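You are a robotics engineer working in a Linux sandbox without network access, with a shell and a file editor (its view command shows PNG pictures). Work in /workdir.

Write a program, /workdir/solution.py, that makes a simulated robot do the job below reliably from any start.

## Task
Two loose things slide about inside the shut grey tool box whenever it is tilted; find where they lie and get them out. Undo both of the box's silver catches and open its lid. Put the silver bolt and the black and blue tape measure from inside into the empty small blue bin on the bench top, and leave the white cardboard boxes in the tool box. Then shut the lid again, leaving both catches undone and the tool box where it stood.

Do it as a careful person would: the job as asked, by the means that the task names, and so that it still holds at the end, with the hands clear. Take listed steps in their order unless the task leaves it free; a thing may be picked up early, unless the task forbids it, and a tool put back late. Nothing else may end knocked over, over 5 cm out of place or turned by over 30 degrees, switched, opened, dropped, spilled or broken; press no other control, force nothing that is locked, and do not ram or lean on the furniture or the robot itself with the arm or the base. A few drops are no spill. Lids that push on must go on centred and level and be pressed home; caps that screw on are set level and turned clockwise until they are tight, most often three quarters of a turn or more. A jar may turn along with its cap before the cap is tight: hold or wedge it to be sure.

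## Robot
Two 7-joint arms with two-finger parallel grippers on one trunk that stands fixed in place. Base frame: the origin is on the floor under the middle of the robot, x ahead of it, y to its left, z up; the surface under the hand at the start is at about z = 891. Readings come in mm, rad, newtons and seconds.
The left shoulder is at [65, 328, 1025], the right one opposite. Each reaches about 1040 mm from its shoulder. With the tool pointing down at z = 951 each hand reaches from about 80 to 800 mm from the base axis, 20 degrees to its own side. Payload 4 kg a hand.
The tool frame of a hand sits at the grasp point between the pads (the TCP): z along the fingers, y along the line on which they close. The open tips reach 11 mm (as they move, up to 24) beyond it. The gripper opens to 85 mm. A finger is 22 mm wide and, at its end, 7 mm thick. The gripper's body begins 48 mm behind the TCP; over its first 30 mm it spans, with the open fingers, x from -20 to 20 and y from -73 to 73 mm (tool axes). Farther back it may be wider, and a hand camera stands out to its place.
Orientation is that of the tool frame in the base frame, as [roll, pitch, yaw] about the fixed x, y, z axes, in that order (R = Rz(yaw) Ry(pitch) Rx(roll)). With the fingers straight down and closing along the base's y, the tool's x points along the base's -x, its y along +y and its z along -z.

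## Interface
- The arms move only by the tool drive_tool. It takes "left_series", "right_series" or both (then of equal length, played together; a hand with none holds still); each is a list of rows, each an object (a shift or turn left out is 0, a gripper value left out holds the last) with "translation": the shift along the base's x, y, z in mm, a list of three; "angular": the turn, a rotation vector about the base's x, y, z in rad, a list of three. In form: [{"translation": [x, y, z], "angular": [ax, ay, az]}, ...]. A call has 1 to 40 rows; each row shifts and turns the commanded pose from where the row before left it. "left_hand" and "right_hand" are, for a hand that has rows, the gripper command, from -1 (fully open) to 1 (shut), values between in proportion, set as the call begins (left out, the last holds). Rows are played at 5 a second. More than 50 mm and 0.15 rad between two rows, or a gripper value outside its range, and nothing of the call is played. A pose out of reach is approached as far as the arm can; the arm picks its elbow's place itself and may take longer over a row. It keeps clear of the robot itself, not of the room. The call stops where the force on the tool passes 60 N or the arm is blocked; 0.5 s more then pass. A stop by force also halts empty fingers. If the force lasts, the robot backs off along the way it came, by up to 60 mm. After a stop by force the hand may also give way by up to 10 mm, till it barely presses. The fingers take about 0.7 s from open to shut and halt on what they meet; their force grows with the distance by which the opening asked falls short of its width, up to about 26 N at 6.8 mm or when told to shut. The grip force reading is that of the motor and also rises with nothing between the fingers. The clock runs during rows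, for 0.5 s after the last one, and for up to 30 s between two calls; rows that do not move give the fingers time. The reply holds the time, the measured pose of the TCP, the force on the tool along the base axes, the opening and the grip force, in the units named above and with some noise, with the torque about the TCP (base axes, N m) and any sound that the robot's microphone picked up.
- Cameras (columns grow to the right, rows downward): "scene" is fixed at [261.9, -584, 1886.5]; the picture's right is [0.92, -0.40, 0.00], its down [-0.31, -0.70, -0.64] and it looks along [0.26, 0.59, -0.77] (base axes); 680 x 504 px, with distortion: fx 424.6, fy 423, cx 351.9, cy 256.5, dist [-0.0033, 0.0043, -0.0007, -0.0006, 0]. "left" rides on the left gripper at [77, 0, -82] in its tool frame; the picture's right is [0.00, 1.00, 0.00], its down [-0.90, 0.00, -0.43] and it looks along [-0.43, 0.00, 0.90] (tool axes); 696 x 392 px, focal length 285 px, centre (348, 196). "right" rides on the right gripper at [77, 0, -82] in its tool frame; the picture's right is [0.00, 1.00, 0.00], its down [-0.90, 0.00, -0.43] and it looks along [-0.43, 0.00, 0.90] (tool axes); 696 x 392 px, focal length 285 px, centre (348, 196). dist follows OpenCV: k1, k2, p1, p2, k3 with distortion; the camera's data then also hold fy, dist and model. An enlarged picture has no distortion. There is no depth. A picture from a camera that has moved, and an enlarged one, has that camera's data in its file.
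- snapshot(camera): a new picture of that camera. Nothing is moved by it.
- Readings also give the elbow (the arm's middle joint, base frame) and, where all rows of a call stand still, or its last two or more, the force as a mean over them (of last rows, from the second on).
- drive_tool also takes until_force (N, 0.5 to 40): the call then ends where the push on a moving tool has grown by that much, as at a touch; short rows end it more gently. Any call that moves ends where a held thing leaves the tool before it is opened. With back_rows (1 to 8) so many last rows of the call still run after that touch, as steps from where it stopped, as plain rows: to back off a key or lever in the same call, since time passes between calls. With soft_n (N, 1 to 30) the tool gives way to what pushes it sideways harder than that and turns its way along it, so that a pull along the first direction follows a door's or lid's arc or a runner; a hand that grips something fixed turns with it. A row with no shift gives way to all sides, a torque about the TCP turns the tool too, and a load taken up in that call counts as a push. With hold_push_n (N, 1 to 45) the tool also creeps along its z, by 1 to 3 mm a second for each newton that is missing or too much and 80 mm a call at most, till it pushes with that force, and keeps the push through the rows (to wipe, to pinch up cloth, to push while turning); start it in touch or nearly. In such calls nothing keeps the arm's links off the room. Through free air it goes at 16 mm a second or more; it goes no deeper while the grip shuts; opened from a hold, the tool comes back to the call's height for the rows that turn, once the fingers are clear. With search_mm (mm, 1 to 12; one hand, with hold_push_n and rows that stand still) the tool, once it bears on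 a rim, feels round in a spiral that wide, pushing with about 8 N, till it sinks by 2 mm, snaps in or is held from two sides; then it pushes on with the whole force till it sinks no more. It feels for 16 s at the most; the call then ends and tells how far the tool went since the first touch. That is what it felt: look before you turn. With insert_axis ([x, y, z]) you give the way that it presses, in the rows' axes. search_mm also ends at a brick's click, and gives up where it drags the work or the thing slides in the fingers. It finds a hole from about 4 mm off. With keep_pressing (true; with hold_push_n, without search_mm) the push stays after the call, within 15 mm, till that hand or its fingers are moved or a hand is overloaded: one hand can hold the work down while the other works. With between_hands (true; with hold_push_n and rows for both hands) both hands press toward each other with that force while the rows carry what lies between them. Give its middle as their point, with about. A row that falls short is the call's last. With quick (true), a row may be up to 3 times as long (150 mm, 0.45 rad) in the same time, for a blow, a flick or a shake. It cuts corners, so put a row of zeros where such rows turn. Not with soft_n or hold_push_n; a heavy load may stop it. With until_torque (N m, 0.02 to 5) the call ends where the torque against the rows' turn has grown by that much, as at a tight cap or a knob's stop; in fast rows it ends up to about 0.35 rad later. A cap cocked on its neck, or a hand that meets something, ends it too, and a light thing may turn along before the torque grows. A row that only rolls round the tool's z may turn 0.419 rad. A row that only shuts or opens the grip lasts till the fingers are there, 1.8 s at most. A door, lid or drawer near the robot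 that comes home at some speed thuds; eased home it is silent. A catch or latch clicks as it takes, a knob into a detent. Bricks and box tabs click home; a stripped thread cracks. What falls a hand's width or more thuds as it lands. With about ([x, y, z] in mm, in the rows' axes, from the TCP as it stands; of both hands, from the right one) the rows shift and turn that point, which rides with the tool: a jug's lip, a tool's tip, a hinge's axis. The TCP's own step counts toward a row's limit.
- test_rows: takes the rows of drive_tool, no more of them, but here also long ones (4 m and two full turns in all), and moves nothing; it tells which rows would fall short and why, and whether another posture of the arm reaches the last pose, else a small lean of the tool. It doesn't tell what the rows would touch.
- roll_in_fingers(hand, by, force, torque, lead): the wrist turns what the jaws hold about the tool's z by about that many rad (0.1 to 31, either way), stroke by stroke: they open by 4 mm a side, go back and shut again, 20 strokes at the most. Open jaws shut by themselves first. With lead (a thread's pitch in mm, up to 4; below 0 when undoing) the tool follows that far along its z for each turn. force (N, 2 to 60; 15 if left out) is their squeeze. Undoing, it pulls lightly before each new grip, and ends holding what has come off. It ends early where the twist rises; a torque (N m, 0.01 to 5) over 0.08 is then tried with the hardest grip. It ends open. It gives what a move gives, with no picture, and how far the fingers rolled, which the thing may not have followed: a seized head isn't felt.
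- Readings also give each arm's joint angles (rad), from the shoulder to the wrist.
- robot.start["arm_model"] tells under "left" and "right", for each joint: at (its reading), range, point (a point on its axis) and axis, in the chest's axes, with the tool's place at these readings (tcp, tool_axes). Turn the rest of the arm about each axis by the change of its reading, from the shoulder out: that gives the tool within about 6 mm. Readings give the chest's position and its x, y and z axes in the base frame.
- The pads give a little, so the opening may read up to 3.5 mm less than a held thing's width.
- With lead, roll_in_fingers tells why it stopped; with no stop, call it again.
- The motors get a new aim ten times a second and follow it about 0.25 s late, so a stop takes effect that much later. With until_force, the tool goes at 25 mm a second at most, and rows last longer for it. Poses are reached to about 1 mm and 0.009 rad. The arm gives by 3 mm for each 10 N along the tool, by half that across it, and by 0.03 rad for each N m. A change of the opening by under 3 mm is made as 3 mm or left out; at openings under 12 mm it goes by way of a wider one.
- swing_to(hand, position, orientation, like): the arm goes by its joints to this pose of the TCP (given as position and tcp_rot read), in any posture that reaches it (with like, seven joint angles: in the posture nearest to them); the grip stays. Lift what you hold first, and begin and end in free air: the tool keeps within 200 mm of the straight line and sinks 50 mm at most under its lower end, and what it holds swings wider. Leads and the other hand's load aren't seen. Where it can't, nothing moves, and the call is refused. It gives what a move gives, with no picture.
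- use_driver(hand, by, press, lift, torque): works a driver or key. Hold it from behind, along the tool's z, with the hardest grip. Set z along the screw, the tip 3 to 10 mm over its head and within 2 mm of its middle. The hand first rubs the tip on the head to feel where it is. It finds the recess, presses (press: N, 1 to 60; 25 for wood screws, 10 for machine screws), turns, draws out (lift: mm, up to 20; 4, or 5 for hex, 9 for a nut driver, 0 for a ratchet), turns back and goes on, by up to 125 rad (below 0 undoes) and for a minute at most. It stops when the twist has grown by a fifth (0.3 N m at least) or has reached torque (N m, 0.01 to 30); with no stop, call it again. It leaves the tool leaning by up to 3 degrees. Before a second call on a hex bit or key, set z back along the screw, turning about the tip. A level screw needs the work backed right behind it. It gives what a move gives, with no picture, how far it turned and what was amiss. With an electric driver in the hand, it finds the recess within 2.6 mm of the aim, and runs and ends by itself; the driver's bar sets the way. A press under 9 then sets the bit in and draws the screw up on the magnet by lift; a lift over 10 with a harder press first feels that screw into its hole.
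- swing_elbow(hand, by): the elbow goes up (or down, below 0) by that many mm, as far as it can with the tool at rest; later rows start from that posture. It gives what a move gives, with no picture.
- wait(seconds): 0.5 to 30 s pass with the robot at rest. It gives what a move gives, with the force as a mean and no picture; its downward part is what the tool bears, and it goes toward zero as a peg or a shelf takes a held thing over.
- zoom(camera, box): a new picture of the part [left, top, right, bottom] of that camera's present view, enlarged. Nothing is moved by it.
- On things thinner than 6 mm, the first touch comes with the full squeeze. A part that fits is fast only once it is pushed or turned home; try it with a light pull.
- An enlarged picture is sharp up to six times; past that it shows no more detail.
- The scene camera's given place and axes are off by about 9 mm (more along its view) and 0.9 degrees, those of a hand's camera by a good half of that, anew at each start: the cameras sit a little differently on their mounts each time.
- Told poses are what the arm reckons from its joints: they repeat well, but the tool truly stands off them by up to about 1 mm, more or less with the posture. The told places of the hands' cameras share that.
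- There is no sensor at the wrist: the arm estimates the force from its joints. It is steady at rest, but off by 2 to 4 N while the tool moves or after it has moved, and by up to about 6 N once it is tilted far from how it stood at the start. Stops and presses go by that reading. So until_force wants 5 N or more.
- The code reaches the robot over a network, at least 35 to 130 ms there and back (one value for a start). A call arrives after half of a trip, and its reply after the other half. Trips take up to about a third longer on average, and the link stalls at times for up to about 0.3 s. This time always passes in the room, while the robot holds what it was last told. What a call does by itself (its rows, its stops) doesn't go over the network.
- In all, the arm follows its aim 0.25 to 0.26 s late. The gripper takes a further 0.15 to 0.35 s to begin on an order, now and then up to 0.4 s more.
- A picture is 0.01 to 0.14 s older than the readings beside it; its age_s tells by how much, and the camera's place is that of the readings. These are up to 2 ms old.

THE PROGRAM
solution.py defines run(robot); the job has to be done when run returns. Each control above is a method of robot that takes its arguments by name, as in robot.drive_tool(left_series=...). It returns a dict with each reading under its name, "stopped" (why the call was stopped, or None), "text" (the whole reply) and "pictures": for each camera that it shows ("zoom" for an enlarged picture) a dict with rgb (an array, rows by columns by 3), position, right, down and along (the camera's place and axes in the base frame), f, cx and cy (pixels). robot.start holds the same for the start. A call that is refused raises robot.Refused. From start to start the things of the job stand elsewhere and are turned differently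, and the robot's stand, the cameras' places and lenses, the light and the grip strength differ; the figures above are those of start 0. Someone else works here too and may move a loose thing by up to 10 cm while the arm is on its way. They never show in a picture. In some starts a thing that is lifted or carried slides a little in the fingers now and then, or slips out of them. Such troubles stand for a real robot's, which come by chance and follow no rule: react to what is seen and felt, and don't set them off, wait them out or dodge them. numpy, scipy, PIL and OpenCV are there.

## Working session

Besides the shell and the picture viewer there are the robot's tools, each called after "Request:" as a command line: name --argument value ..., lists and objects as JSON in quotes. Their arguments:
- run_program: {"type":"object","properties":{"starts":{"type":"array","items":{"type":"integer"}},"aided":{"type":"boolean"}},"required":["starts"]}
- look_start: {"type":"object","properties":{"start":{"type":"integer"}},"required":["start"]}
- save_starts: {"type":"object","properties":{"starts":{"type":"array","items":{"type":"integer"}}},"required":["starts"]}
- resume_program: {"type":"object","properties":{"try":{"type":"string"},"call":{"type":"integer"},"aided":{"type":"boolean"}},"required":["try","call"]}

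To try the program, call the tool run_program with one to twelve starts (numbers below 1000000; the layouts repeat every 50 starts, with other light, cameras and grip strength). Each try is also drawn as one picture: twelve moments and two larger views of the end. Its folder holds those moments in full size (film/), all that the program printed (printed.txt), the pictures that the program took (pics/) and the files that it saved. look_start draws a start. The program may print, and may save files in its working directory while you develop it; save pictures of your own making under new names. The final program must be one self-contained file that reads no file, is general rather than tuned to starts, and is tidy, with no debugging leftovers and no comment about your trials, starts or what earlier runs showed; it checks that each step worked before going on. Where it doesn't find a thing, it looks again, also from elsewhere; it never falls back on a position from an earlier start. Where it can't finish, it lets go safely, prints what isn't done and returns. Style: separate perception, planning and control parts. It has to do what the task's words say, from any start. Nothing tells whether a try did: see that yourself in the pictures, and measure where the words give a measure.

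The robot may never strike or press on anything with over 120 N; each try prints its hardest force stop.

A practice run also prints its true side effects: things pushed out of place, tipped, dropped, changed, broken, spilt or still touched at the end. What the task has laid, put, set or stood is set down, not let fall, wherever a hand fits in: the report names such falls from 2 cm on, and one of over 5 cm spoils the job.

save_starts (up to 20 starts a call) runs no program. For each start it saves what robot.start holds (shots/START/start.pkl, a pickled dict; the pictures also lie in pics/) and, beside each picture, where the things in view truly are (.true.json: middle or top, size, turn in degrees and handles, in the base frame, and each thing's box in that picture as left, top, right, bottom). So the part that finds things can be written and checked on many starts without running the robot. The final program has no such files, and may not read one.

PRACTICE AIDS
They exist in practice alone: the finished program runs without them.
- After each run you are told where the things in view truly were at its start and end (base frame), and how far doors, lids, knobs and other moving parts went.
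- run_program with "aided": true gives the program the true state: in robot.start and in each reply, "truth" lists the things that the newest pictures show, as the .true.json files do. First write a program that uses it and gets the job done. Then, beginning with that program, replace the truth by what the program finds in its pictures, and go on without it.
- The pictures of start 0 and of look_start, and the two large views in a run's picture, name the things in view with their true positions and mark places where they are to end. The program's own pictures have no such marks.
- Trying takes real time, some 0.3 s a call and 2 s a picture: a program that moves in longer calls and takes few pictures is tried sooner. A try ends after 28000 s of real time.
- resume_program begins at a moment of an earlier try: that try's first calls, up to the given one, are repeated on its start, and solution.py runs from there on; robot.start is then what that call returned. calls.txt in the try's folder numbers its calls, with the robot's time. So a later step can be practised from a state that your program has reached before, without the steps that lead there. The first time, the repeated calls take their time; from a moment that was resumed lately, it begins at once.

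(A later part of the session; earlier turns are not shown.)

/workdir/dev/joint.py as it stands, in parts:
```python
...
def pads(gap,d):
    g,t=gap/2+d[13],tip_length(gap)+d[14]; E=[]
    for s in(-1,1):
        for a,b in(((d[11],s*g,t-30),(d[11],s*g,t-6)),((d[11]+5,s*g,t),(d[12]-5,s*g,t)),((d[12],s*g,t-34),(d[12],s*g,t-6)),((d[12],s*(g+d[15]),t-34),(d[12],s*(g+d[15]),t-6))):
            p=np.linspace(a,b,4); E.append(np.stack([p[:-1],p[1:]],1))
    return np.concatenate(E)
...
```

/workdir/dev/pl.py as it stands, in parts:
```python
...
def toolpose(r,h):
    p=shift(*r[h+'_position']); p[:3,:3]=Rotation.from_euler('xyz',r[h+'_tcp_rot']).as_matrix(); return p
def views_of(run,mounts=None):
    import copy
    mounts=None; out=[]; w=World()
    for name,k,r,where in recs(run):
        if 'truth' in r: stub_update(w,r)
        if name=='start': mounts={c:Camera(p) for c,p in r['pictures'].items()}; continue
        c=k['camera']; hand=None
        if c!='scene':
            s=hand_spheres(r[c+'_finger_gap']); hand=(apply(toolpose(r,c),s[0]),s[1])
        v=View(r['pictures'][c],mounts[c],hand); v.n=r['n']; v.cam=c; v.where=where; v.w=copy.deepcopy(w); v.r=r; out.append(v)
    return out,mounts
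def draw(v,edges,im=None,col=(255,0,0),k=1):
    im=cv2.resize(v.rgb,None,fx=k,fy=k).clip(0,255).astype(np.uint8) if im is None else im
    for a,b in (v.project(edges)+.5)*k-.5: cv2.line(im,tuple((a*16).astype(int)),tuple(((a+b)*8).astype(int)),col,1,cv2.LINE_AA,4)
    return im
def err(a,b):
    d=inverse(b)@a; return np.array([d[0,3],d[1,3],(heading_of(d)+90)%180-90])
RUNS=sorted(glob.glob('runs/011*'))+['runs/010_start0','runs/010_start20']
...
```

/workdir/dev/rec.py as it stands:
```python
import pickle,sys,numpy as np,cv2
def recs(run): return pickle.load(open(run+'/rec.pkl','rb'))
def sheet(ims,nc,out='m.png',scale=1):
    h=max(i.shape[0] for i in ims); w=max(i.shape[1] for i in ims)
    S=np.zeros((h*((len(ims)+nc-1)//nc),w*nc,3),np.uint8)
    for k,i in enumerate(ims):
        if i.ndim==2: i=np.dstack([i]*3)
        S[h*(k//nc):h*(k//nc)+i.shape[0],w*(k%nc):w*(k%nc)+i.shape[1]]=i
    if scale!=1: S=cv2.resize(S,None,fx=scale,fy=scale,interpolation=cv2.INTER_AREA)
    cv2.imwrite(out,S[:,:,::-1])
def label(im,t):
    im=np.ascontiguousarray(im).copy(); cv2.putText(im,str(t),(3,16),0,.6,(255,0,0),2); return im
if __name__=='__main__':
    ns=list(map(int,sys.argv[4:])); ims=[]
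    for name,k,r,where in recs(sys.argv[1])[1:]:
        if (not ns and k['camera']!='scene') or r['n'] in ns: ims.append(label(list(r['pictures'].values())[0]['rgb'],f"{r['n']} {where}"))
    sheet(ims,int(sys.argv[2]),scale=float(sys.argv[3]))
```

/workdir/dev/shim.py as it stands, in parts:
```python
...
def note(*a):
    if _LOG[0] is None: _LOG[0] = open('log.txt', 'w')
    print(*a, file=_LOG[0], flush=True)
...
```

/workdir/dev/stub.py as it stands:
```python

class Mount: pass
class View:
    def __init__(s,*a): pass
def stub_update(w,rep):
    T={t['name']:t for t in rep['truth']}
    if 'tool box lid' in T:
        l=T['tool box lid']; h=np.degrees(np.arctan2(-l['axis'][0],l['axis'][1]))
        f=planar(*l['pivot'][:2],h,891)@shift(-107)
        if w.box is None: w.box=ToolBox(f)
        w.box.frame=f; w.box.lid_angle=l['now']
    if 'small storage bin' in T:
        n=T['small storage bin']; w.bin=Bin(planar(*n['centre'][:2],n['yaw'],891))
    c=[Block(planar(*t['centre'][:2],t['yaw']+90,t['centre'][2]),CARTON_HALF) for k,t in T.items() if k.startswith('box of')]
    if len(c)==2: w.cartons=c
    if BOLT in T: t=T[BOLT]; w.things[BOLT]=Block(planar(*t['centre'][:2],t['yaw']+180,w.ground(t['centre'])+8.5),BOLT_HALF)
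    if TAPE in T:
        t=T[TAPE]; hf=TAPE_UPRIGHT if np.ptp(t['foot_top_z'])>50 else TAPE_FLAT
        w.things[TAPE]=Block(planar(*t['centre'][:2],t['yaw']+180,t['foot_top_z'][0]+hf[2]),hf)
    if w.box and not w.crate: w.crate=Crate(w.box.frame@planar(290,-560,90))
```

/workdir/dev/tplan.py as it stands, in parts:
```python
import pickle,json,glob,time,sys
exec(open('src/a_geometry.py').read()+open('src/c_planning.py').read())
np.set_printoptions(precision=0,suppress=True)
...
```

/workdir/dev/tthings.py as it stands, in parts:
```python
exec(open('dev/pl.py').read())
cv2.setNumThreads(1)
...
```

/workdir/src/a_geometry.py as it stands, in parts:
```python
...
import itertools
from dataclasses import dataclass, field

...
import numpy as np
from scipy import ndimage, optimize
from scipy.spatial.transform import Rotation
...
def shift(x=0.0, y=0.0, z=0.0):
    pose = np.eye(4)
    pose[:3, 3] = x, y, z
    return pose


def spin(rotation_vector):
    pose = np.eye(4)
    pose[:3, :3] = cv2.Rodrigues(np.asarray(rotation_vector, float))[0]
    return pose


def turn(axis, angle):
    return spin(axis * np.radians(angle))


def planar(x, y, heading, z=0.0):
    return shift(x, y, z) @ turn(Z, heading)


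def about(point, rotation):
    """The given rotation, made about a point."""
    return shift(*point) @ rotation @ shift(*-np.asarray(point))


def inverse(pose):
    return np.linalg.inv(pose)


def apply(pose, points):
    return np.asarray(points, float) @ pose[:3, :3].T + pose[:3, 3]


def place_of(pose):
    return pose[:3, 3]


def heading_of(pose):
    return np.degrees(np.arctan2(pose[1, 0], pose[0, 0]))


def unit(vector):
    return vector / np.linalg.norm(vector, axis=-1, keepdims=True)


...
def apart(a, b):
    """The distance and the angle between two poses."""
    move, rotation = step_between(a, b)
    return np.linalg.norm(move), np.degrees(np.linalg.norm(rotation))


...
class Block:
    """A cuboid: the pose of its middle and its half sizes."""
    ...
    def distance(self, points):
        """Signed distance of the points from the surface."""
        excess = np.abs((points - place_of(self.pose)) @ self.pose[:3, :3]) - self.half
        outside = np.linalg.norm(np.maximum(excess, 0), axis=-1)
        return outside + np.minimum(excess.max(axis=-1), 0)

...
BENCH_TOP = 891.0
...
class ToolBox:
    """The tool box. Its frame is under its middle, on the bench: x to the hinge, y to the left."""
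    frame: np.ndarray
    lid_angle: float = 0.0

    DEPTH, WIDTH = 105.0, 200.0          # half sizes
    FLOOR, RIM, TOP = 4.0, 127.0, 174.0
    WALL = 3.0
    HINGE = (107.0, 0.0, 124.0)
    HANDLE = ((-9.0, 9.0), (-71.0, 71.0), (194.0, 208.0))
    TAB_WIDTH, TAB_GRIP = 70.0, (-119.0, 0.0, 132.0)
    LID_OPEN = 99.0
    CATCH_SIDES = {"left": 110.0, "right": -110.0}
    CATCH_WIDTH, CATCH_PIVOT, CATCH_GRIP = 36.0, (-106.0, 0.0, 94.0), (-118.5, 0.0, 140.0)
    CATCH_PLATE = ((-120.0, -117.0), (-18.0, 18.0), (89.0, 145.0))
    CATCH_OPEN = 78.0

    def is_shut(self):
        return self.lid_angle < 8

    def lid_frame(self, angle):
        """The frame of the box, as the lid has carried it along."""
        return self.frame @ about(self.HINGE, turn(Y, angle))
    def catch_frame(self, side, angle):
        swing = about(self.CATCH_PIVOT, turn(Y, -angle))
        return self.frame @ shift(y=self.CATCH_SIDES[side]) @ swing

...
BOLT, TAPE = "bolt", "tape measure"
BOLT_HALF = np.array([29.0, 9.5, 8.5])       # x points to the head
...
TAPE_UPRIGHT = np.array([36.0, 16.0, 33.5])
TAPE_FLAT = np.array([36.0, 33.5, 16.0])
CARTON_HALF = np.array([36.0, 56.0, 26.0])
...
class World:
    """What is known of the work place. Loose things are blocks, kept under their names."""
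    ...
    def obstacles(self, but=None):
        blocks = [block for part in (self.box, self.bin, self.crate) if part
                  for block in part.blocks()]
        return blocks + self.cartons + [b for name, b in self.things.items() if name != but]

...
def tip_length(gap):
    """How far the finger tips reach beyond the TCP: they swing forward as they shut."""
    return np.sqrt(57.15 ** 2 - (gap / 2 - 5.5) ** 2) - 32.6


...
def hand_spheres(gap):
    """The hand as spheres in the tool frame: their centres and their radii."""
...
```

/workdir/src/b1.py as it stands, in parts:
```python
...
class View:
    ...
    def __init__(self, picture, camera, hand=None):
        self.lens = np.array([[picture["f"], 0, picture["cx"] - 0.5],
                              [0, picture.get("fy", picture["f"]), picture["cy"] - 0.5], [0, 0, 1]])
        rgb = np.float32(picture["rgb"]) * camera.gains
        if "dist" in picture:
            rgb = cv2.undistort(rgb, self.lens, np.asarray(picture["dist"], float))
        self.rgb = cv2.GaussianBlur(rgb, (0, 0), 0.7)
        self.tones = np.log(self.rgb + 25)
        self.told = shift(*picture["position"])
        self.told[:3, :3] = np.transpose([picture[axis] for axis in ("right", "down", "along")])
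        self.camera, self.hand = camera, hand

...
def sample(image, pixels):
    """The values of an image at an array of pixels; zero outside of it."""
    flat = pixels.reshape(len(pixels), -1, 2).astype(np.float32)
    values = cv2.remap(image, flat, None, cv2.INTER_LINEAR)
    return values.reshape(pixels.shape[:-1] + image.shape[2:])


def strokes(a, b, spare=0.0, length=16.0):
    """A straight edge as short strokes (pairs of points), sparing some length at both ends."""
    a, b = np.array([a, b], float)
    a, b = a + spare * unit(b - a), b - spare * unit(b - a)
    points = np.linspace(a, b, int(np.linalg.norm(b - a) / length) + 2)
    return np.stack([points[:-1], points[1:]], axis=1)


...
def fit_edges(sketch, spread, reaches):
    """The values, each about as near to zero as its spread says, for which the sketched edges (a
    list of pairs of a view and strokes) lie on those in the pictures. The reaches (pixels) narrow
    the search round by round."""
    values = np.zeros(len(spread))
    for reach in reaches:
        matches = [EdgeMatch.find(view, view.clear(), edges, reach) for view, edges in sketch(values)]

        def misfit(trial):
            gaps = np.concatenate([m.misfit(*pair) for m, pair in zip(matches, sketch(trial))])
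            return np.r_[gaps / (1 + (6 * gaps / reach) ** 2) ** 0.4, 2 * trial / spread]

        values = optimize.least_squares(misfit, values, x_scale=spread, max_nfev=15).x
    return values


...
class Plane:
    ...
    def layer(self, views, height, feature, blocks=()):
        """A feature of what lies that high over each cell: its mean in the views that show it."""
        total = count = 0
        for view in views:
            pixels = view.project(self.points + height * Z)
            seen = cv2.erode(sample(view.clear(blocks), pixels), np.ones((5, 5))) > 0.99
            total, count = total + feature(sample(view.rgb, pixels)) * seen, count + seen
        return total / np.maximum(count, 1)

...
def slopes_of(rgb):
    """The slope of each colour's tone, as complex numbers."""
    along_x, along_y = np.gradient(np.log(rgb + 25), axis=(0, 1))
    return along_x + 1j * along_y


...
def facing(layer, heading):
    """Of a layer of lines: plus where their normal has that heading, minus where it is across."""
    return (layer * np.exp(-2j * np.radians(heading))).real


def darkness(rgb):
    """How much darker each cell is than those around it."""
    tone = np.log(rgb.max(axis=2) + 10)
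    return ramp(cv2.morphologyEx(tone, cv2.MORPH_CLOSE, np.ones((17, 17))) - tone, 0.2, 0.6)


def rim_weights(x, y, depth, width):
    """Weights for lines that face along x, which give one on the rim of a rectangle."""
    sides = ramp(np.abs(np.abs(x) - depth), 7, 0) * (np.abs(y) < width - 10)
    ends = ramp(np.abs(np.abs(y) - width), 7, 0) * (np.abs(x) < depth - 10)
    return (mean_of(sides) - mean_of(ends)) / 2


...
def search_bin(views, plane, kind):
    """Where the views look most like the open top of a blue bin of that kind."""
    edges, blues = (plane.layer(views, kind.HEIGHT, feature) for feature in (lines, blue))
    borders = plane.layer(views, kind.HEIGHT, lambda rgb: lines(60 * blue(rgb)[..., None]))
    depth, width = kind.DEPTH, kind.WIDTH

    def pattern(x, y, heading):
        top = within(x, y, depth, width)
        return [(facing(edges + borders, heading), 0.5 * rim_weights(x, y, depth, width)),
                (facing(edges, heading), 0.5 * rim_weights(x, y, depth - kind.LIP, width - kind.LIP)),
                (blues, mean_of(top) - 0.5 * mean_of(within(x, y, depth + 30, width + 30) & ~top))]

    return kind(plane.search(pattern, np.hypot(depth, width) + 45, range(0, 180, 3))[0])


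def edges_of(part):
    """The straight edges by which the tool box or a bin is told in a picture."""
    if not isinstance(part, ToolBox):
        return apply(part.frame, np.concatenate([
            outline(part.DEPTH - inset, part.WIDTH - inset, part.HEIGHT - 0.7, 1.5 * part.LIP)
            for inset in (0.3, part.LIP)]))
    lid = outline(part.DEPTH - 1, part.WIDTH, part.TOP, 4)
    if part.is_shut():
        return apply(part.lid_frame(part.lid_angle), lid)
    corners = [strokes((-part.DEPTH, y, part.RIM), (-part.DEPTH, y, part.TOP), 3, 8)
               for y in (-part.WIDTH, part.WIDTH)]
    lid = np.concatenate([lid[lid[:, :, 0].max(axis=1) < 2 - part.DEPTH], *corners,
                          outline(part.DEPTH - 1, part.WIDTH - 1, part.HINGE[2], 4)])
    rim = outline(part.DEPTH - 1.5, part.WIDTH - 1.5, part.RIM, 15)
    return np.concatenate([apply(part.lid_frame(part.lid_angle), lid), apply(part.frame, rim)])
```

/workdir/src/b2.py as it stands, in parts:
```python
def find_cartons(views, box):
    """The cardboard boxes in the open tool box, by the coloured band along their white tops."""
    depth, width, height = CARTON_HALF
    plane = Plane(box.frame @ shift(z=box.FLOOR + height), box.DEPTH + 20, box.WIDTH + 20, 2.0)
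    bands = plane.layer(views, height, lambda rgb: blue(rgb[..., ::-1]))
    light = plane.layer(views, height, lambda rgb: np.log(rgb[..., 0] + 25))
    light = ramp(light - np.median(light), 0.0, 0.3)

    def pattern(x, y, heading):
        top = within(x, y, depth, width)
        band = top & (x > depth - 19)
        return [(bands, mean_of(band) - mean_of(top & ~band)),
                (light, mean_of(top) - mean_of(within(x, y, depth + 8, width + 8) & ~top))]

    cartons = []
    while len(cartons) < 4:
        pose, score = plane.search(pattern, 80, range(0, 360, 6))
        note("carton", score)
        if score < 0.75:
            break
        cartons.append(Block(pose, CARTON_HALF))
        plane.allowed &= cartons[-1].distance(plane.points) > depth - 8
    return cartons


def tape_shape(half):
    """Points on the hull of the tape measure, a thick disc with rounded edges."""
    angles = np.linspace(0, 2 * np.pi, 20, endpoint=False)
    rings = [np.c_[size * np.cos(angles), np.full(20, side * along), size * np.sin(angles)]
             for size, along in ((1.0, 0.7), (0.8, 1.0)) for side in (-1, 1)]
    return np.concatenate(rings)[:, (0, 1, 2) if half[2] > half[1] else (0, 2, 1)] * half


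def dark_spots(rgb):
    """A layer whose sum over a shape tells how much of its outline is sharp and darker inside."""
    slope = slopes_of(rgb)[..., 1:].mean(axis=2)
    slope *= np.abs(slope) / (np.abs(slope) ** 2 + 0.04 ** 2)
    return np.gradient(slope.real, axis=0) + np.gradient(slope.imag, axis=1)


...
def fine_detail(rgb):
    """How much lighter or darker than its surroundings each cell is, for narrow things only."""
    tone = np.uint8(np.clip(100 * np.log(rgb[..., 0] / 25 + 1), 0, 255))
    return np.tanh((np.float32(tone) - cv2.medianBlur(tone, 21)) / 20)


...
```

View /workdir/m.png

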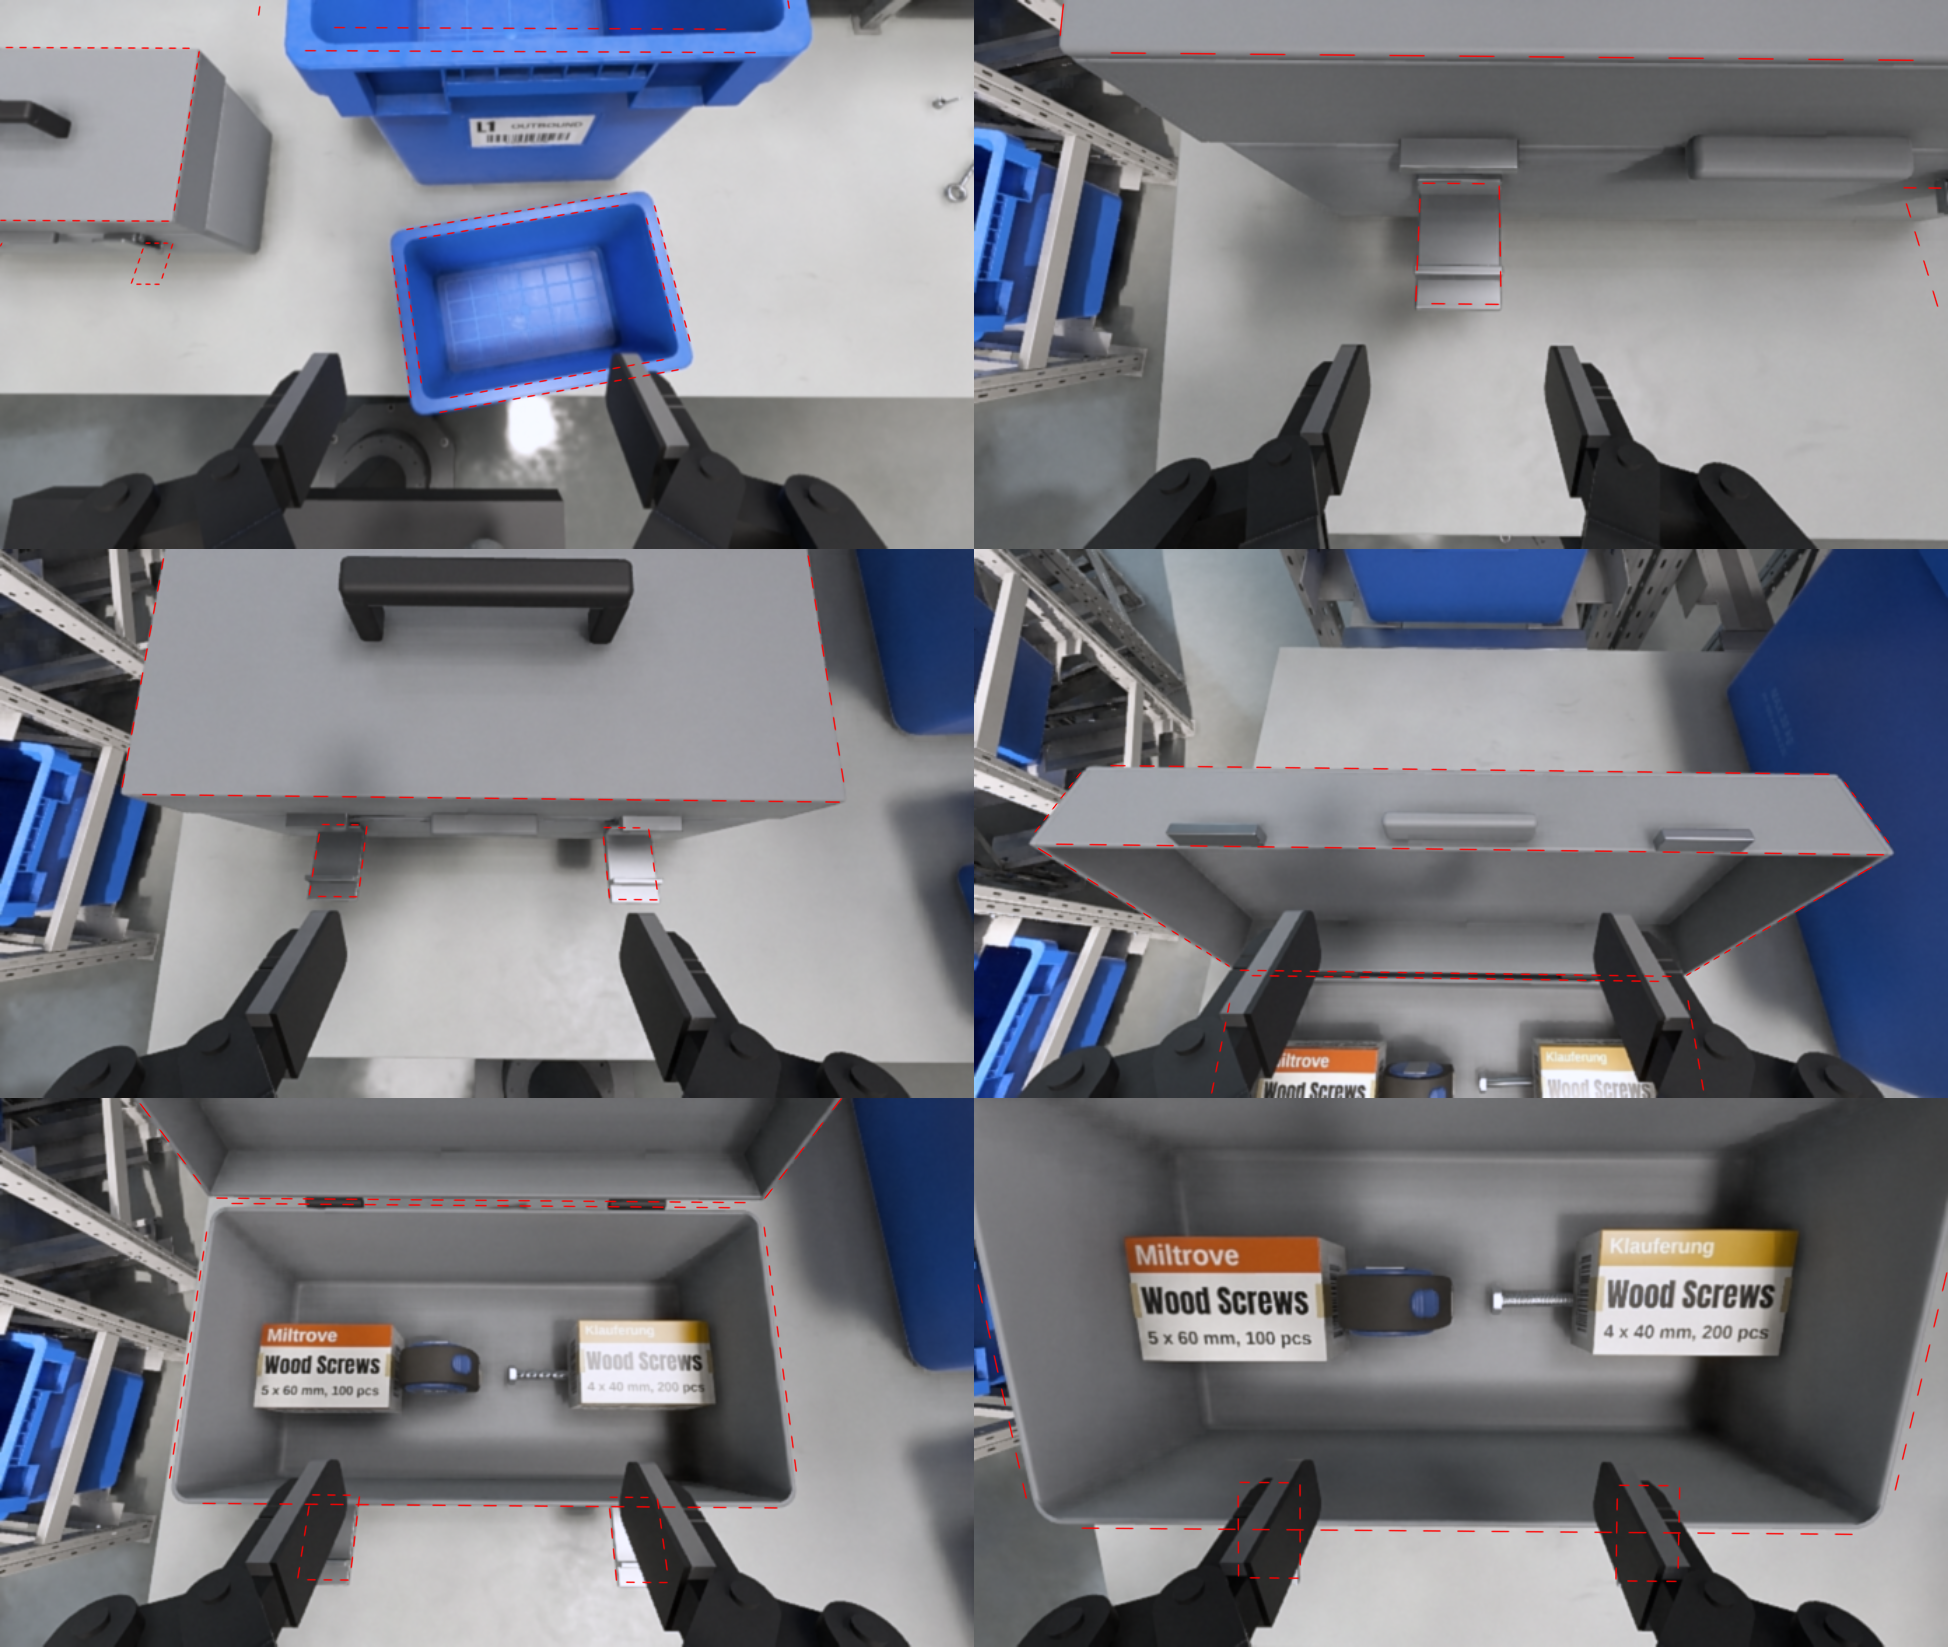

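```bash
cd /workdir && mkdir -p old && mv src/b1.py src/b2.py old/ && cat > src/b_perception.py <<'E'


# ======================================================================================
# Perception: cameras and pictures
# ======================================================================================

class Camera:
    """What is particular to a hand's camera: the gains that take out its colour cast, and how
    far it sits off its told place, as a shift and a rotation vector (rad) about the pads."""

    PADS = (0.0, 35.0, 105.0)

    def __init__(self, picture):
        colours = np.float32(picture["rgb"]).reshape(-1, 3) + 1
        tints = colours / colours.mean(axis=1, keepdims=True)
        greys = tints[(np.ptp(tints, axis=1) < 0.35) & (np.abs(colours[:, 1] - 140) < 90)]
        self.gains = 1 / np.median(greys, axis=0) if len(greys) else np.ones(3, np.float32)
        self.error = np.zeros(6)

    def correction(self):
        return about(self.PADS, spin(self.error[3:])) @ shift(*self.error[:3])


class View:
    """A picture with its camera, and the spheres (in the base frame) that are in its way."""

    BALL = unit(np.array([way for way in itertools.product((-1, 0, 1), repeat=3) if any(way)]))

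    def __init__(self, picture, camera, spheres=((), ())):
        self.rgb = cv2.GaussianBlur(np.float32(picture["rgb"]) * camera.gains, (0, 0), 0.7)
        self.tones = tone_of(self.rgb)
        self.lens = np.array([[picture["f"], 0, picture["cx"] - 0.5],
                              [0, picture["f"], picture["cy"] - 0.5], [0, 0, 1]])
        self.told = shift(*picture["position"])
        self.told[:3, :3] = np.transpose([picture[axis] for axis in ("right", "down", "along")])
        self.camera = camera
        self.free = np.pad(np.ones(np.subtract(self.rgb.shape[:2], 6), np.float32), 3)
        self.free = self.free_of(centre + (radius + 3) * self.BALL for centre, radius in zip(*spheres))

    def pose(self):
        return self.told @ self.camera.correction()

    def project(self, points):
        rays = apply(inverse(self.pose()), points) @ self.lens.T
        return np.where(rays[..., 2:] > 5, rays[..., :2] / np.maximum(rays[..., 2:], 5), -9000)

    def free_of(self, hulls):
        """The mask of the free pixels, less those that show one of these convex bodies."""
        mask = self.free.copy()
        for pixels in map(self.project, hulls):
            if pixels.min() > -9000:
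                cv2.fillConvexPoly(mask, cv2.convexHull(pixels.astype(np.int32)), 0)
        return mask


def tone_of(rgb):
    return np.log(rgb / 25 + 1)


def sample(image, pixels):
    """The values of an image at an array of pixels; zero outside of it."""
    values = cv2.remap(image, np.float32(pixels.reshape(len(pixels), -1, 2)), None, cv2.INTER_LINEAR)
    return values.reshape(pixels.shape[:-1] + image.shape[2:])


# ======================================================================================
# Perception: searching level planes for the things
# ======================================================================================

class Plane:
    """A level grid over a rectangle and a border, onto which pictures are laid flat."""

    def __init__(self, frame, depth, width, border, step):
        x, y = np.mgrid[-depth - border:depth + border:step, -width - border:width + border:step]
        self.frame, self.step = frame, step
        self.points = apply(frame, np.dstack([x, y, 0 * x]))
        self.allowed = within(x, y, depth, width)

    def layer(self, views, height, feature, blocks=()):
        """A feature of what lies that high over each cell: its mean in the views that show it."""
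        floor = (-np.inf, -np.inf, self.frame[2, 3] + height)
        hulls = [np.maximum(block.corners(4.0), floor) for block in blocks]
        total = count = 0
        for view in views:
            pixels = view.project(self.points + height * Z)
            free = view.free_of(hull for hull in hulls if np.ptp(hull[:, 2]) > 0)
            seen = cv2.erode(sample(free, pixels), np.ones((5, 5))) > 0.99
            total, count = total + feature(sample(view.rgb, pixels)) * seen, count + seen
        return total / np.maximum(count, 1)

    def search(self, pattern, radius, headings):
        """The pose and the score of the best match. For the coordinates of a window that is
        turned to a heading, the pattern gives pairs of a layer and the weights to lay on it."""
        cells = int(radius / self.step)
        u, v = np.mgrid[-cells:cells + 1, -cells:cells + 1] * self.step
        best, best_score = None, -np.inf
        for heading in headings:
            window = (u + 1j * v) * np.exp(-1j * np.radians(heading))
            scores = sum(cv2.filter2D(np.float32(layer), -1, np.float32(weights),
                                      borderType=cv2.BORDER_CONSTANT)
                         for layer, weights in pattern(window.real, window.imag, heading))
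            _, score, _, (j, i) = cv2.minMaxLoc(np.where(self.allowed, scores, -9))
            if score > best_score:
                x, y, z = self.points[i, j]
                best, best_score = planar(x, y, heading_of(self.frame) + heading, z), score
        return best, best_score


def within(x, y, depth, width):
    return (np.abs(x) <= depth) & (np.abs(y) <= width)


def mean_of(mask):
    return mask / mask.sum()


def ramp(values, low, high):
    return np.clip((values - low) / (high - low), 0, 1)


def blue(rgb):
    return ramp((rgb[..., 2] - rgb[..., 0]) / (rgb[..., 2] + 25), 0.15, 0.3)


def darkness(rgb):
    """How much darker each cell is than those around it."""
    tone = tone_of(rgb.max(axis=2))
    return ramp(cv2.morphologyEx(tone, cv2.MORPH_BLACKHAT, np.ones((17, 17))), 0.15, 0.5)


def fine_detail(rgb):
    """How much lighter or darker than its surroundings each cell is, for narrow things only."""
    tone = np.uint8(np.clip(100 * tone_of(rgb[..., 0]), 0, 255))
    return np.tanh((np.float32(tone) - cv2.medianBlur(tone, 21)) / 20)


def slopes_of(rgb):
    """The slope of each colour's tone, as complex numbers."""
    along_x, along_y = np.gradient(tone_of(rgb), axis=(0, 1))
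    return along_x + 1j * along_y


def lines(rgb):
    """Edges as complex numbers: twice the angle of the normal, and a strength of up to one."""
    squares = slopes_of(rgb) ** 2
    return squares.mean(axis=2) / (np.abs(squares).mean(axis=2) + 0.04 ** 2)


def facing(layer, heading):
    """Of a layer of lines: plus where their normal has that heading, minus where it is across."""
    return (layer * np.exp(-2j * np.radians(heading))).real


def dark_spots(rgb):
    """A layer whose sum over a shape tells how much of its outline is sharp and darker inside."""
    slope = slopes_of(rgb)[..., 1:].mean(axis=2)
    slope *= np.abs(slope) / (np.abs(slope) ** 2 + 0.04 ** 2)
    return np.gradient(slope.real, axis=0) + np.gradient(slope.imag, axis=1)


def rim_weights(x, y, depth, width):
    """Weights for lines that face along x, which give one on the rim of a rectangle."""
    sides = ramp(np.abs(np.abs(x) - depth), 7, 0) * (np.abs(y) < width - 10)
    ends = ramp(np.abs(np.abs(y) - width), 7, 0) * (np.abs(x) < depth - 10)
    return (mean_of(sides) - mean_of(ends)) / 2


def search_box(views, plane, lid_angle=0.0):
    """Where the views look most like the tool box: its outline and, if it is shut, its plain
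    grey top with the black handle. Its front is the side toward the robot."""
    is_shut = lid_angle < ToolBox.AJAR
    edges, blues = (plane.layer(views, ToolBox.TOP if is_shut else ToolBox.RIM, feature)
                    for feature in (lines, blue))
    dark = plane.layer(views, np.mean(ToolBox.HANDLE[2]), darkness)

    def pattern(x, y, heading):
        top = within(x, y, ToolBox.DEPTH - 15, ToolBox.WIDTH - 15) & ~within(x, y, 45, 105)
        return [(facing(edges, heading), rim_weights(x, y, ToolBox.DEPTH, ToolBox.WIDTH)),
                (dark * is_shut, 0.5 * mean_of(within(x, y, 10, 70))),
                (blues + np.abs(edges) * is_shut, -mean_of(top))]

    frame, _ = plane.search(pattern, 240, range(0, 180, 3))
    return ToolBox(frame @ turn(Z, 180 * (frame[:2, 0] @ frame[:2, 3] < 0)), lid_angle)


def search_bin(views, plane, kind):
    """Where the views look most like the open top of a blue bin of that kind."""
    edges, blues = (plane.layer(views, kind.HEIGHT, feature) for feature in (lines, blue))
    borders = plane.layer(views, kind.HEIGHT, lambda rgb: lines(60 * blue(rgb)[..., None]))
    depth, width, lip = kind.DEPTH, kind.WIDTH, kind.LIP

    def pattern(x, y, heading):
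        top = within(x, y, depth, width)
        return [(facing(edges + borders, heading), 0.5 * rim_weights(x, y, depth, width)),
                (facing(edges, heading), 0.5 * rim_weights(x, y, depth - lip, width - lip)),
                (blues, mean_of(top) - 0.5 * mean_of(within(x, y, depth + 30, width + 30) & ~top))]

    return kind(plane.search(pattern, np.hypot(depth, width) + 45, range(0, 180, 3))[0])


def find_cartons(view, box):
    """The cardboard boxes in the open tool box, by the coloured band along their white tops."""
    depth, width, height = CARTON_HALF
    plane = Plane(box.frame @ shift(z=box.FLOOR + height), box.DEPTH - 25, box.WIDTH - 25, 45, 2.0)
    bands = plane.layer([view], height, lambda rgb: blue(rgb[..., ::-1]))
    light = plane.layer([view], height, lambda rgb: tone_of(rgb[..., 0]))
    light = ramp(light - np.median(light), 0.0, 0.3)
    edges = plane.layer([view], height, lines)

    def pattern(x, y, heading):
        top = within(x, y, depth, width)
        band = top & (x > depth - 19)
        return [(bands, mean_of(band) - mean_of(top & ~band)),
                (light, mean_of(top) - mean_of(within(x, y, depth + 8, width + 8) & ~top)),
                (facing(edges, heading), 0.3 * rim_weights(x, y, depth, width))]

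    cartons = []
    while True:
        pose, score = plane.search(pattern, 80, range(0, 360, 5))
        if score < 0.9:
            return cartons
        cartons.append(Block(pose, CARTON_HALF))
        plane.allowed &= cartons[-1].distance(plane.points) > depth - 8


def tape_hull(half):
    """Points on the hull of the tape measure, a thick disc with rounded edges."""
    angles = np.linspace(0, 2 * np.pi, 20, endpoint=False)
    rings = [np.c_[size * np.cos(angles), np.full(20, side * along), size * np.sin(angles)]
             for size, along in ((1.0, 0.7), (0.8, 1.0)) for side in (-1, 1)]
    return np.concatenate(rings)[:, (0, 1, 2) if half[2] > half[1] else (0, 2, 1)] * half


def find_tape(view, area, blocks):
    """The tape measure, upright or flat, or None. It is dark, has a sharp outline, and is blue
    in parts where the ground is not, or the other way round."""
    plane, level, eye = Plane(*area, 55, 2.0), 30.0, place_of(view.pose())
    ground = plane.layer([view], level, lambda rgb: np.stack([rgb.max(axis=2), blue(rgb)]), blocks)
    seen = ground[0] > 0
    if not seen.any():
        return None
    shade, tint = np.percentile(ground[0][seen], 70), np.median(ground[1][seen])
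    odd = np.abs(ground[1] - tint) * seen
    dark = np.maximum(ramp(ground[0] / shade, 0.9, 0.5) * seen, odd * (1 - tint))
    odd = cv2.dilate(odd, np.ones((7, 7)))
    spots = plane.layer([view], level, dark_spots)

    def pattern(x, _, heading):
        stance = planar(*near[:2], heading_of(plane.frame) + heading, near[2] + half[2])
        rays = apply(stance, tape_hull(half)) - eye
        cast = eye + rays * (near[2] + level - eye[2]) / rays[:, 2:]
        cells = ((cast - near) @ plane.frame[:3, :3])[:, 1::-1] / plane.step + len(x) // 2
        contour = cv2.convexHull(np.int32(np.round(16 * cells)))
        shape = cv2.fillConvexPoly(np.zeros(x.shape, np.float32), contour, 1, shift=4)
        contrast = mean_of(shape) - mean_of(cv2.dilate(shape, np.ones((13, 13))) - shape)
        return [(spots, shape * 16 / cv2.arcLength(contour, True)),
                (dark, 0.7 * contrast), (odd, 0.7 * mean_of(shape))]

    best, best_score = None, 1.2
    for half, headings in ((TAPE_UPRIGHT, range(0, 180, 3)), (TAPE_FLAT, range(0, 180, 45))):
        near = np.r_[eye[:2], plane.frame[2, 3]]
        for stride in (4, 1):
            pose, score = plane.search(pattern, 90, headings[::stride])
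            near = place_of(pose)
        note("tape", round(score, 2), near.round())
        if score > best_score:
            best, best_score = Block(shift(z=half[2]) @ pose, half), score
    return best


def find_bolt(view, area, blocks):
    """The bolt, or None. It is a gleam between darker flanks, which ends both ways."""
    plane, length = Plane(*area, 45, 1.25), BOLT_HALF[0]
    detail = plane.layer([view], 7, fine_detail, blocks)
    marked = plane.layer([view], 7, lambda rgb: ramp(abs(fine_detail(rgb)), 0.15, 0.7) - 0.2, blocks)

    def pattern(x, y, _):
        gleam, body = within(x, y, length - 1, 2.5), within(x, y, length, 6.5)
        beyond = within(x, y, length + 22, 6.5) & ~within(x, y, length + 3, 6.5)
        beside = within(x, y, length, 22) & ~within(x, y, length, 12)
        return [(detail, 0.5 * (mean_of(gleam) - mean_of(body & ~within(x, y, length, 3.5)))),
                (marked, mean_of(body) - 0.7 * mean_of(beyond) - 0.7 * mean_of(beside))]

    pose, score = plane.search(pattern, length + 24, range(0, 180, 3))
    note("bolt", round(score, 2), place_of(pose).round())
    return Block(shift(z=BOLT_HALF[2]) @ pose, BOLT_HALF) if score > 0.76 else None


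def find_thing(view, world, name, area):
    """The loose thing of that name, or None. The area is a frame on the ground and half sizes."""
    return (find_bolt if name == BOLT else find_tape)(view, area, world.obstacles(but=name))


# ======================================================================================
# Perception: laying the edges of a model on those in the pictures
# ======================================================================================

def strokes(a, b, spare=0.0, length=16.0):
    """A straight edge as short strokes (pairs of points), sparing some length at both ends."""
    a, b = np.array([a, b], float)
    a, b = a + spare * unit(b - a), b - spare * unit(b - a)
    points = np.linspace(a, b, int(np.linalg.norm(b - a) / length) + 2)
    return np.stack([points[:-1], points[1:]], axis=1)


def outline(depth, width, z, spare):
    corners = [(s * depth, t * width, z) for s, t in ((-1, -1), (-1, 1), (1, 1), (1, -1), (-1, -1))]
    return np.concatenate([strokes(a, b, spare) for a, b in zip(corners, corners[1:])])


class EdgeMatch:
    """For each stroke of a model, the edge that a view shows within some pixels of it."""

    def __init__(self, view, edges, reach):
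        ends = view.project(edges)
        self.normals = unit((ends[:, 1] - ends[:, 0]) @ [[0, 1], [-1, 0]] + 1e-9)
        across = np.arange(-reach - 2, reach + 2.1, 0.5)
        along = np.linspace(ends[:, 0], ends[:, 1], 9, axis=1)
        pixels = along[:, None] + across[:, None, None] * self.normals[:, None, None]
        profiles = sample(view.tones, pixels).mean(axis=2)
        slopes = np.sqrt(((profiles[:, 4:] - profiles[:, :-4]) ** 2).mean(axis=2))
        before, here, after = slopes[:, :-2], slopes[:, 1:-1], slopes[:, 2:]
        bend = np.minimum(before - 2 * here + after, -1e-9)
        offsets = across[3:-3] + np.clip(0.25 * (before - after) / bend, -0.25, 0.25)
        weights = here ** 2 / (here ** 2 + 0.03 ** 2) * (here >= np.maximum(before, after))
        merit = weights * here ** 0.25 * np.exp(-0.5 * (offsets / reach) ** 2)
        best = np.arange(len(ends)), merit.argmax(axis=1)
        self.seen = sample(view.free, pixels).min(axis=(1, 2)) > 0.99
        self.offsets, self.weights = offsets[best], weights[best] * self.seen
        self.pixels = ends.mean(axis=1) + self.offsets[:, None] * self.normals

    def misfit(self, view, edges):
        gaps = (view.project(edges).mean(axis=1) - self.pixels) * self.normals
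        return gaps.sum(axis=1) * self.weights


def fit_edges(sketch, spread, reaches):
    """The values, each about as near to zero as its spread says, for which the sketched edges
    (pairs of a view and strokes) lie on those in the pictures. The reaches narrow the search."""
    values = np.zeros(len(spread))
    for reach in reaches:
        matches = [EdgeMatch(view, edges, reach) for view, edges in sketch(values)]

        def misfit(trial):
            gaps = np.concatenate([m.misfit(*pair) for m, pair in zip(matches, sketch(trial))])
            return np.r_[gaps / (1 + (6 * gaps / reach) ** 2) ** 0.4, 2 * trial / spread]

        values = optimize.least_squares(misfit, values, x_scale=spread, max_nfev=15).x
    return values


def support(sketched, least):
    """The share of the strokes in sight, of at least so many, that the pictures bear out."""
    matches = [EdgeMatch(view, edges, 3) for view, edges in sketched]
    found = sum(m.weights[np.abs(m.offsets) < 2.5].sum() for m in matches)
    return found / max(least, sum(m.seen.sum() for m in matches))


def calibrate(camera, shots):
    """Finds where a camera sits from where its pictures show the finger pads, and tells whether
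    that worked. Each shot is a picture with the pose of the tool and the gap."""
    sketched = []
    for picture, tool, gap in shots:
        tip = tip_length(gap) + 0.4
        edges = [edge for y in (-gap / 2 - 0.7, gap / 2 + 0.7) for edge in (
            strokes((-11.7, y, tip - 30), (-11.7, y, tip - 6), length=6),
            strokes((-7, y, tip), (7, y, tip), length=4))]
        sketched.append((View(picture, camera), apply(tool, np.concatenate(edges))))

    def sketch(offset):
        camera.error = np.r_[offset, 0, 0, 0]
        return sketched

    return support(sketch(fit_edges(sketch, (12, 12, 12), (45, 25, 12, 5))), 1) > 0.5


def edges_of(part, lid_turn=0.0):
    """The straight edges by which the tool box or a bin is told in a picture."""
    if not isinstance(part, ToolBox):
        return apply(part.frame, np.concatenate([
            outline(part.DEPTH - inset, part.WIDTH - inset, part.HEIGHT - 0.7, 1.5 * part.LIP)
            for inset in (0.3, part.LIP)]))
    depth, width, lid_frame = part.DEPTH - 1, part.WIDTH, part.lid_frame(part.lid_angle + lid_turn)
    if part.lid_angle < part.AJAR:
        return apply(lid_frame, outline(depth, width, part.TOP, 4))
    rim = outline(depth, width - 1, part.RIM, 15)
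    lid = [strokes((-depth, y, part.RIM), (-depth, y, part.TOP), 3, 8) for y in (-width, width)]
    if part.lid_angle < 60:
        return apply(lid_frame, np.concatenate(lid + [outline(depth, width, part.TOP, 4)]))
    lid += [rim, strokes((-depth, -width, part.TOP), (-depth, width, part.TOP), 4)]
    return np.concatenate([apply(lid_frame, np.concatenate(lid)), apply(part.frame, rim)])


def fit(part, views, lid_play=0.01, tuned=None):
    """The tool box or bin, moved till its edges lie on those in the views, and their support.
    The lid may turn by about its play; a camera that is given is corrected along the way."""
    seat = tuned and tuned.error.copy()
    spread = (15, 15, 4, lid_play) + (3 * (1.5,) + 3 * (0.012,) if tuned else ())

    def moved(values):
        return replace(part, frame=part.frame @ planar(*values[:3]))

    def sketch(values):
        if tuned:
            tuned.error = seat + values[4:]
        edges = edges_of(moved(values), values[3])
        return [(view, edges) for view in views]

    best = fit_edges(sketch, spread, (16, 8, 4))
    fitted = moved(best)
    if isinstance(part, ToolBox):
        fitted.lid_angle = max(0.0, part.lid_angle + best[3])
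    return fitted, support(sketch(best), 15)


def survey_for(kind, views):
    """The tool box or a bin, wherever it is within reach, if the views show it well; or None."""
    plane = Plane(shift(650, 0, BENCH_TOP), 650, 850, 150, 5.0)
    part = search_box(views, plane) if kind is ToolBox else search_bin(views, plane, kind)
    part, _ = fit(part, views)
    edges = edges_of(part)
    share = max(support([(view, edges)], len(edges) * (0.3 if kind is Crate else 0.8))
                for view in views)
    note("survey", kind.__name__, round(share, 2), place_of(part.frame).round(), round(heading_of(part.frame)))
    return part if share > 0.55 else None


def track(part, view, lid_play=0.01):
    """The tool box or the small bin as the view shows it, at or near its last place; or None."""
    best, share = fit(part, [view], lid_play)
    note("track", type(part).__name__, round(share, 2))
    if share < 0.8:
        plane = Plane(part.frame, 160, 160, 250, 5.0)
        guess = (search_box([view], plane, part.lid_angle) if isinstance(part, ToolBox)
                 else search_bin([view], plane, Bin))
        other, other_share = fit(guess, [view], lid_play)
        note("  other", round(other_share, 2), np.round(apart(other.frame, best.frame)))
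        if other_share > max(share + 0.1, 0.65):
            return other
    return best if share > 0.55 else None


def track_lid(box, view):
    """The tool box with its lid at whichever angle the view shows it; or None."""
    guesses = [replace(box, lid_angle=angle) for angle in np.arange(0, box.LID_STOP + 0.1, 0.75)]
    guess = max(guesses, key=lambda guess: support([(view, edges_of(guess))], 30))
    return track(guess, view, lid_play=3.0)


def catch_angle(box, side, view):
    """How far the view shows a catch to be folded down, or None if it does not show it."""
    (face, _), (left, right), (_, end) = box.CATCH_PLATE
    edges = np.concatenate([strokes((face, left, end), (face, right, end), 2, 4)] +
                           [strokes((face, y, end - 35), (face, y, end), 1, 7) for y in (left, right)])
    angles = np.arange(0, 82, 2)
    shares = [support([(view, apply(box.catch_frame(side, angle), edges))], len(edges))
              for angle in angles]
    note("catch", np.round(shares, 1))
    fitting = angles[shares >= np.maximum(0.5, max(shares) - 0.1)]
    return fitting.max() if len(fitting) else None
E
python3 - <<'E'
s=open('src/a_geometry.py').read()
s=s.replace('''    def is_shut(self):
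        return self.lid_angle < 8

''','').replace("4.0, 127.0, 174.0","4.0, 124.0, 174.0").replace("    LID_OPEN = 99.0\n","    AJAR, LID_OPEN, LID_STOP = 8.0, 99.0, 105.0\n").replace("(89.0, 145.0))","(89.0, 147.0))").replace("dataclass, field","dataclass, field, replace").replace("from scipy import ndimage, optimize","from scipy import optimize")
open('src/a_geometry.py','w').write(s)
s=open('dev/pl.py').read()
a=s.index('def views_of'); b=s.index('def draw')
s=s[:a]+'''note=lambda *a:None
def views_of(run):
    import copy
    R=recs(run); st=R[0][2]; cams={}; out=[]; w=World()
    for c in('left','right'):
        cams[c]=Camera(st['pictures'][c]); rs=[st]+[r for n,k,r,_ in R[1:] if k['camera']==c][:1]
        if not calibrate(cams[c],[(r['pictures'][c],toolpose(r,c),r[c+'_finger_gap']) for r in rs]): print('cal?',run,c)
    for name,k,r,where in R:
        if 'truth' in r: stub_update(w,r)
        if name=='start' or k['camera']=='scene': continue
        c=k['camera']; s=hand_spheres(r[c+'_finger_gap'])
        v=View(r['pictures'][c],cams[c],(apply(toolpose(r,c),s[0]),s[1])); v.n=r['n']; v.cam=c; v.where=where; v.w=copy.deepcopy(w); v.r=r; out.append(v)
    return out,cams
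'''+s[b:s.index('MT=')]
open('dev/pl.py','w').write(s)
E
cat > /tmp/t11.py <<'E'
exec(open('dev/pl.py').read())
S={}
for run in RUNS:
    V,m=views_of(run); L=[v for v in V if v.cam=='left']
    b,s=fit(L[2].w.box,[L[0],L[2]],tuned=m['left']); S.setdefault('tune',[]).append([*err(b.frame,L[2].w.box.frame),s])
    K=L[2:11]+L[-4:]
    for tag,v in zip('front pre1 post1 pre2 post2 over prelid open inside inside2 preshut shut end'.split(),K):
        t=v.w.box; g=replace(t,frame=t.frame@planar(*np.random.randn(3)*[1.5,1.5,.3]))
        b,s=fit(g,[v]); row=[*err(b.frame,t.frame),s]
        if tag in('open','preshut','shut','end'):
            b2=track_lid(g,v); row+=[b2.lid_angle-t.lid_angle,np.linalg.norm(apply(b2.lid_frame(b2.lid_angle),t.TAB_GRIP)-apply(t.lid_frame(t.lid_angle),t.TAB_GRIP))] if b2 else [99,99]
        if tag in('front','pre1','post1','over','end'): a=catch_angle(b,'left',v); row.append(-1 if a is None else a)
        if tag in('front','pre2','post2','over','end'): a=catch_angle(b,'right',v); row.append(-1 if a is None else a)
        S.setdefault(tag,[]).append(row)
for k,a in S.items(): a=np.array(a); print(k.ljust(8),a.min(0).round(1),np.median(a,0).round(1),a.max(0).round(1))
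E
python3 /tmp/t11.py
```

```text
tune     [-0.8 -2.6 -0.3  0.8] [ 0.4 -0.2 -0.1  0.9] [1.7 2.2 0.1 0.9]
front    [-0.8 -2.7 -0.3  0.8 -1.  -1. ] [ 0.4 -0.2 -0.1  0.9  4.   1. ] [1.6 2.1 0.1 0.9 6.  2. ]
pre1     [-2.5 -1.8 -1.2  0.8  0. ] [-1.  -0.4 -0.6  0.9  1. ] [ 0.7  1.2 -0.1  1.   2. ]
post1    [-2.  -2.  -1.4  0.  40. ] [-1.3 -0.5 -0.1  0.7 79. ] [ 0.8  4.1  0.3  0.9 80. ]
pre2     [-2.7 -2.5 -0.3  0.8 -1. ] [-0.8  0.2 -0.1  0.9  0. ] [0.7 1.9 1.4 1.  2. ]
post2    [-1.6 -3.3 -0.3  0.  64. ] [-0.7  0.2 -0.1  0.8 80. ] [ 1.4  3.4  0.3  0.8 80. ]
over     [-0.9 -1.6 -0.3  0.9  0.   0. ] [ 0.5  0.4 -0.   1.  41.  12. ] [ 1.6  1.8  0.2  1.  80.  80. ]
prelid   [-0.3 -2.6 -0.4  1. ] [ 0.3 -0.1 -0.1  1. ] [1.6 6.1 0.1 1. ]
open     [ -1.3  -2.9  -0.5   0.9 -45.3   1. ] [ -0.3   0.2  -0.    1.  -42.3 161.3] [  0.8   2.5   0.1   1.   -0.3 174.8]
inside   [-0.9 -3.5 -0.6  0.7] [ 2.1  2.7 -0.1  0.8] [3.8 4.9 0.4 0.9]
inside2  [-1.  -1.4 -0.6  0. ] [ 2.9  2.8 -0.1  0.8] [4.5 4.5 0.5 0.9]
preshut  [ -1.2  -2.9  -0.7   0.6 -45.3 126.6] [ -0.2   0.6  -0.    1.  -38.9 149.9] [  3.7   2.8   0.1   1.  -33.  176.1]
shut     [-0.5 -3.  -0.3  0.   0.   1.4] [ 0.5 -0.2 -0.2  1.   1.5  6.4] [  1.6   1.4   0.2   1.   99.  226.5]
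end      [-0.3 -2.5 -0.4  0.5  0.1  1.  -1.   2. ] [ 0.5  0.5 -0.1  0.9  0.2  1.7 43.  11. ] [ 5.6  2.5  0.2  1.  99.  99.  80.  80. ]
```

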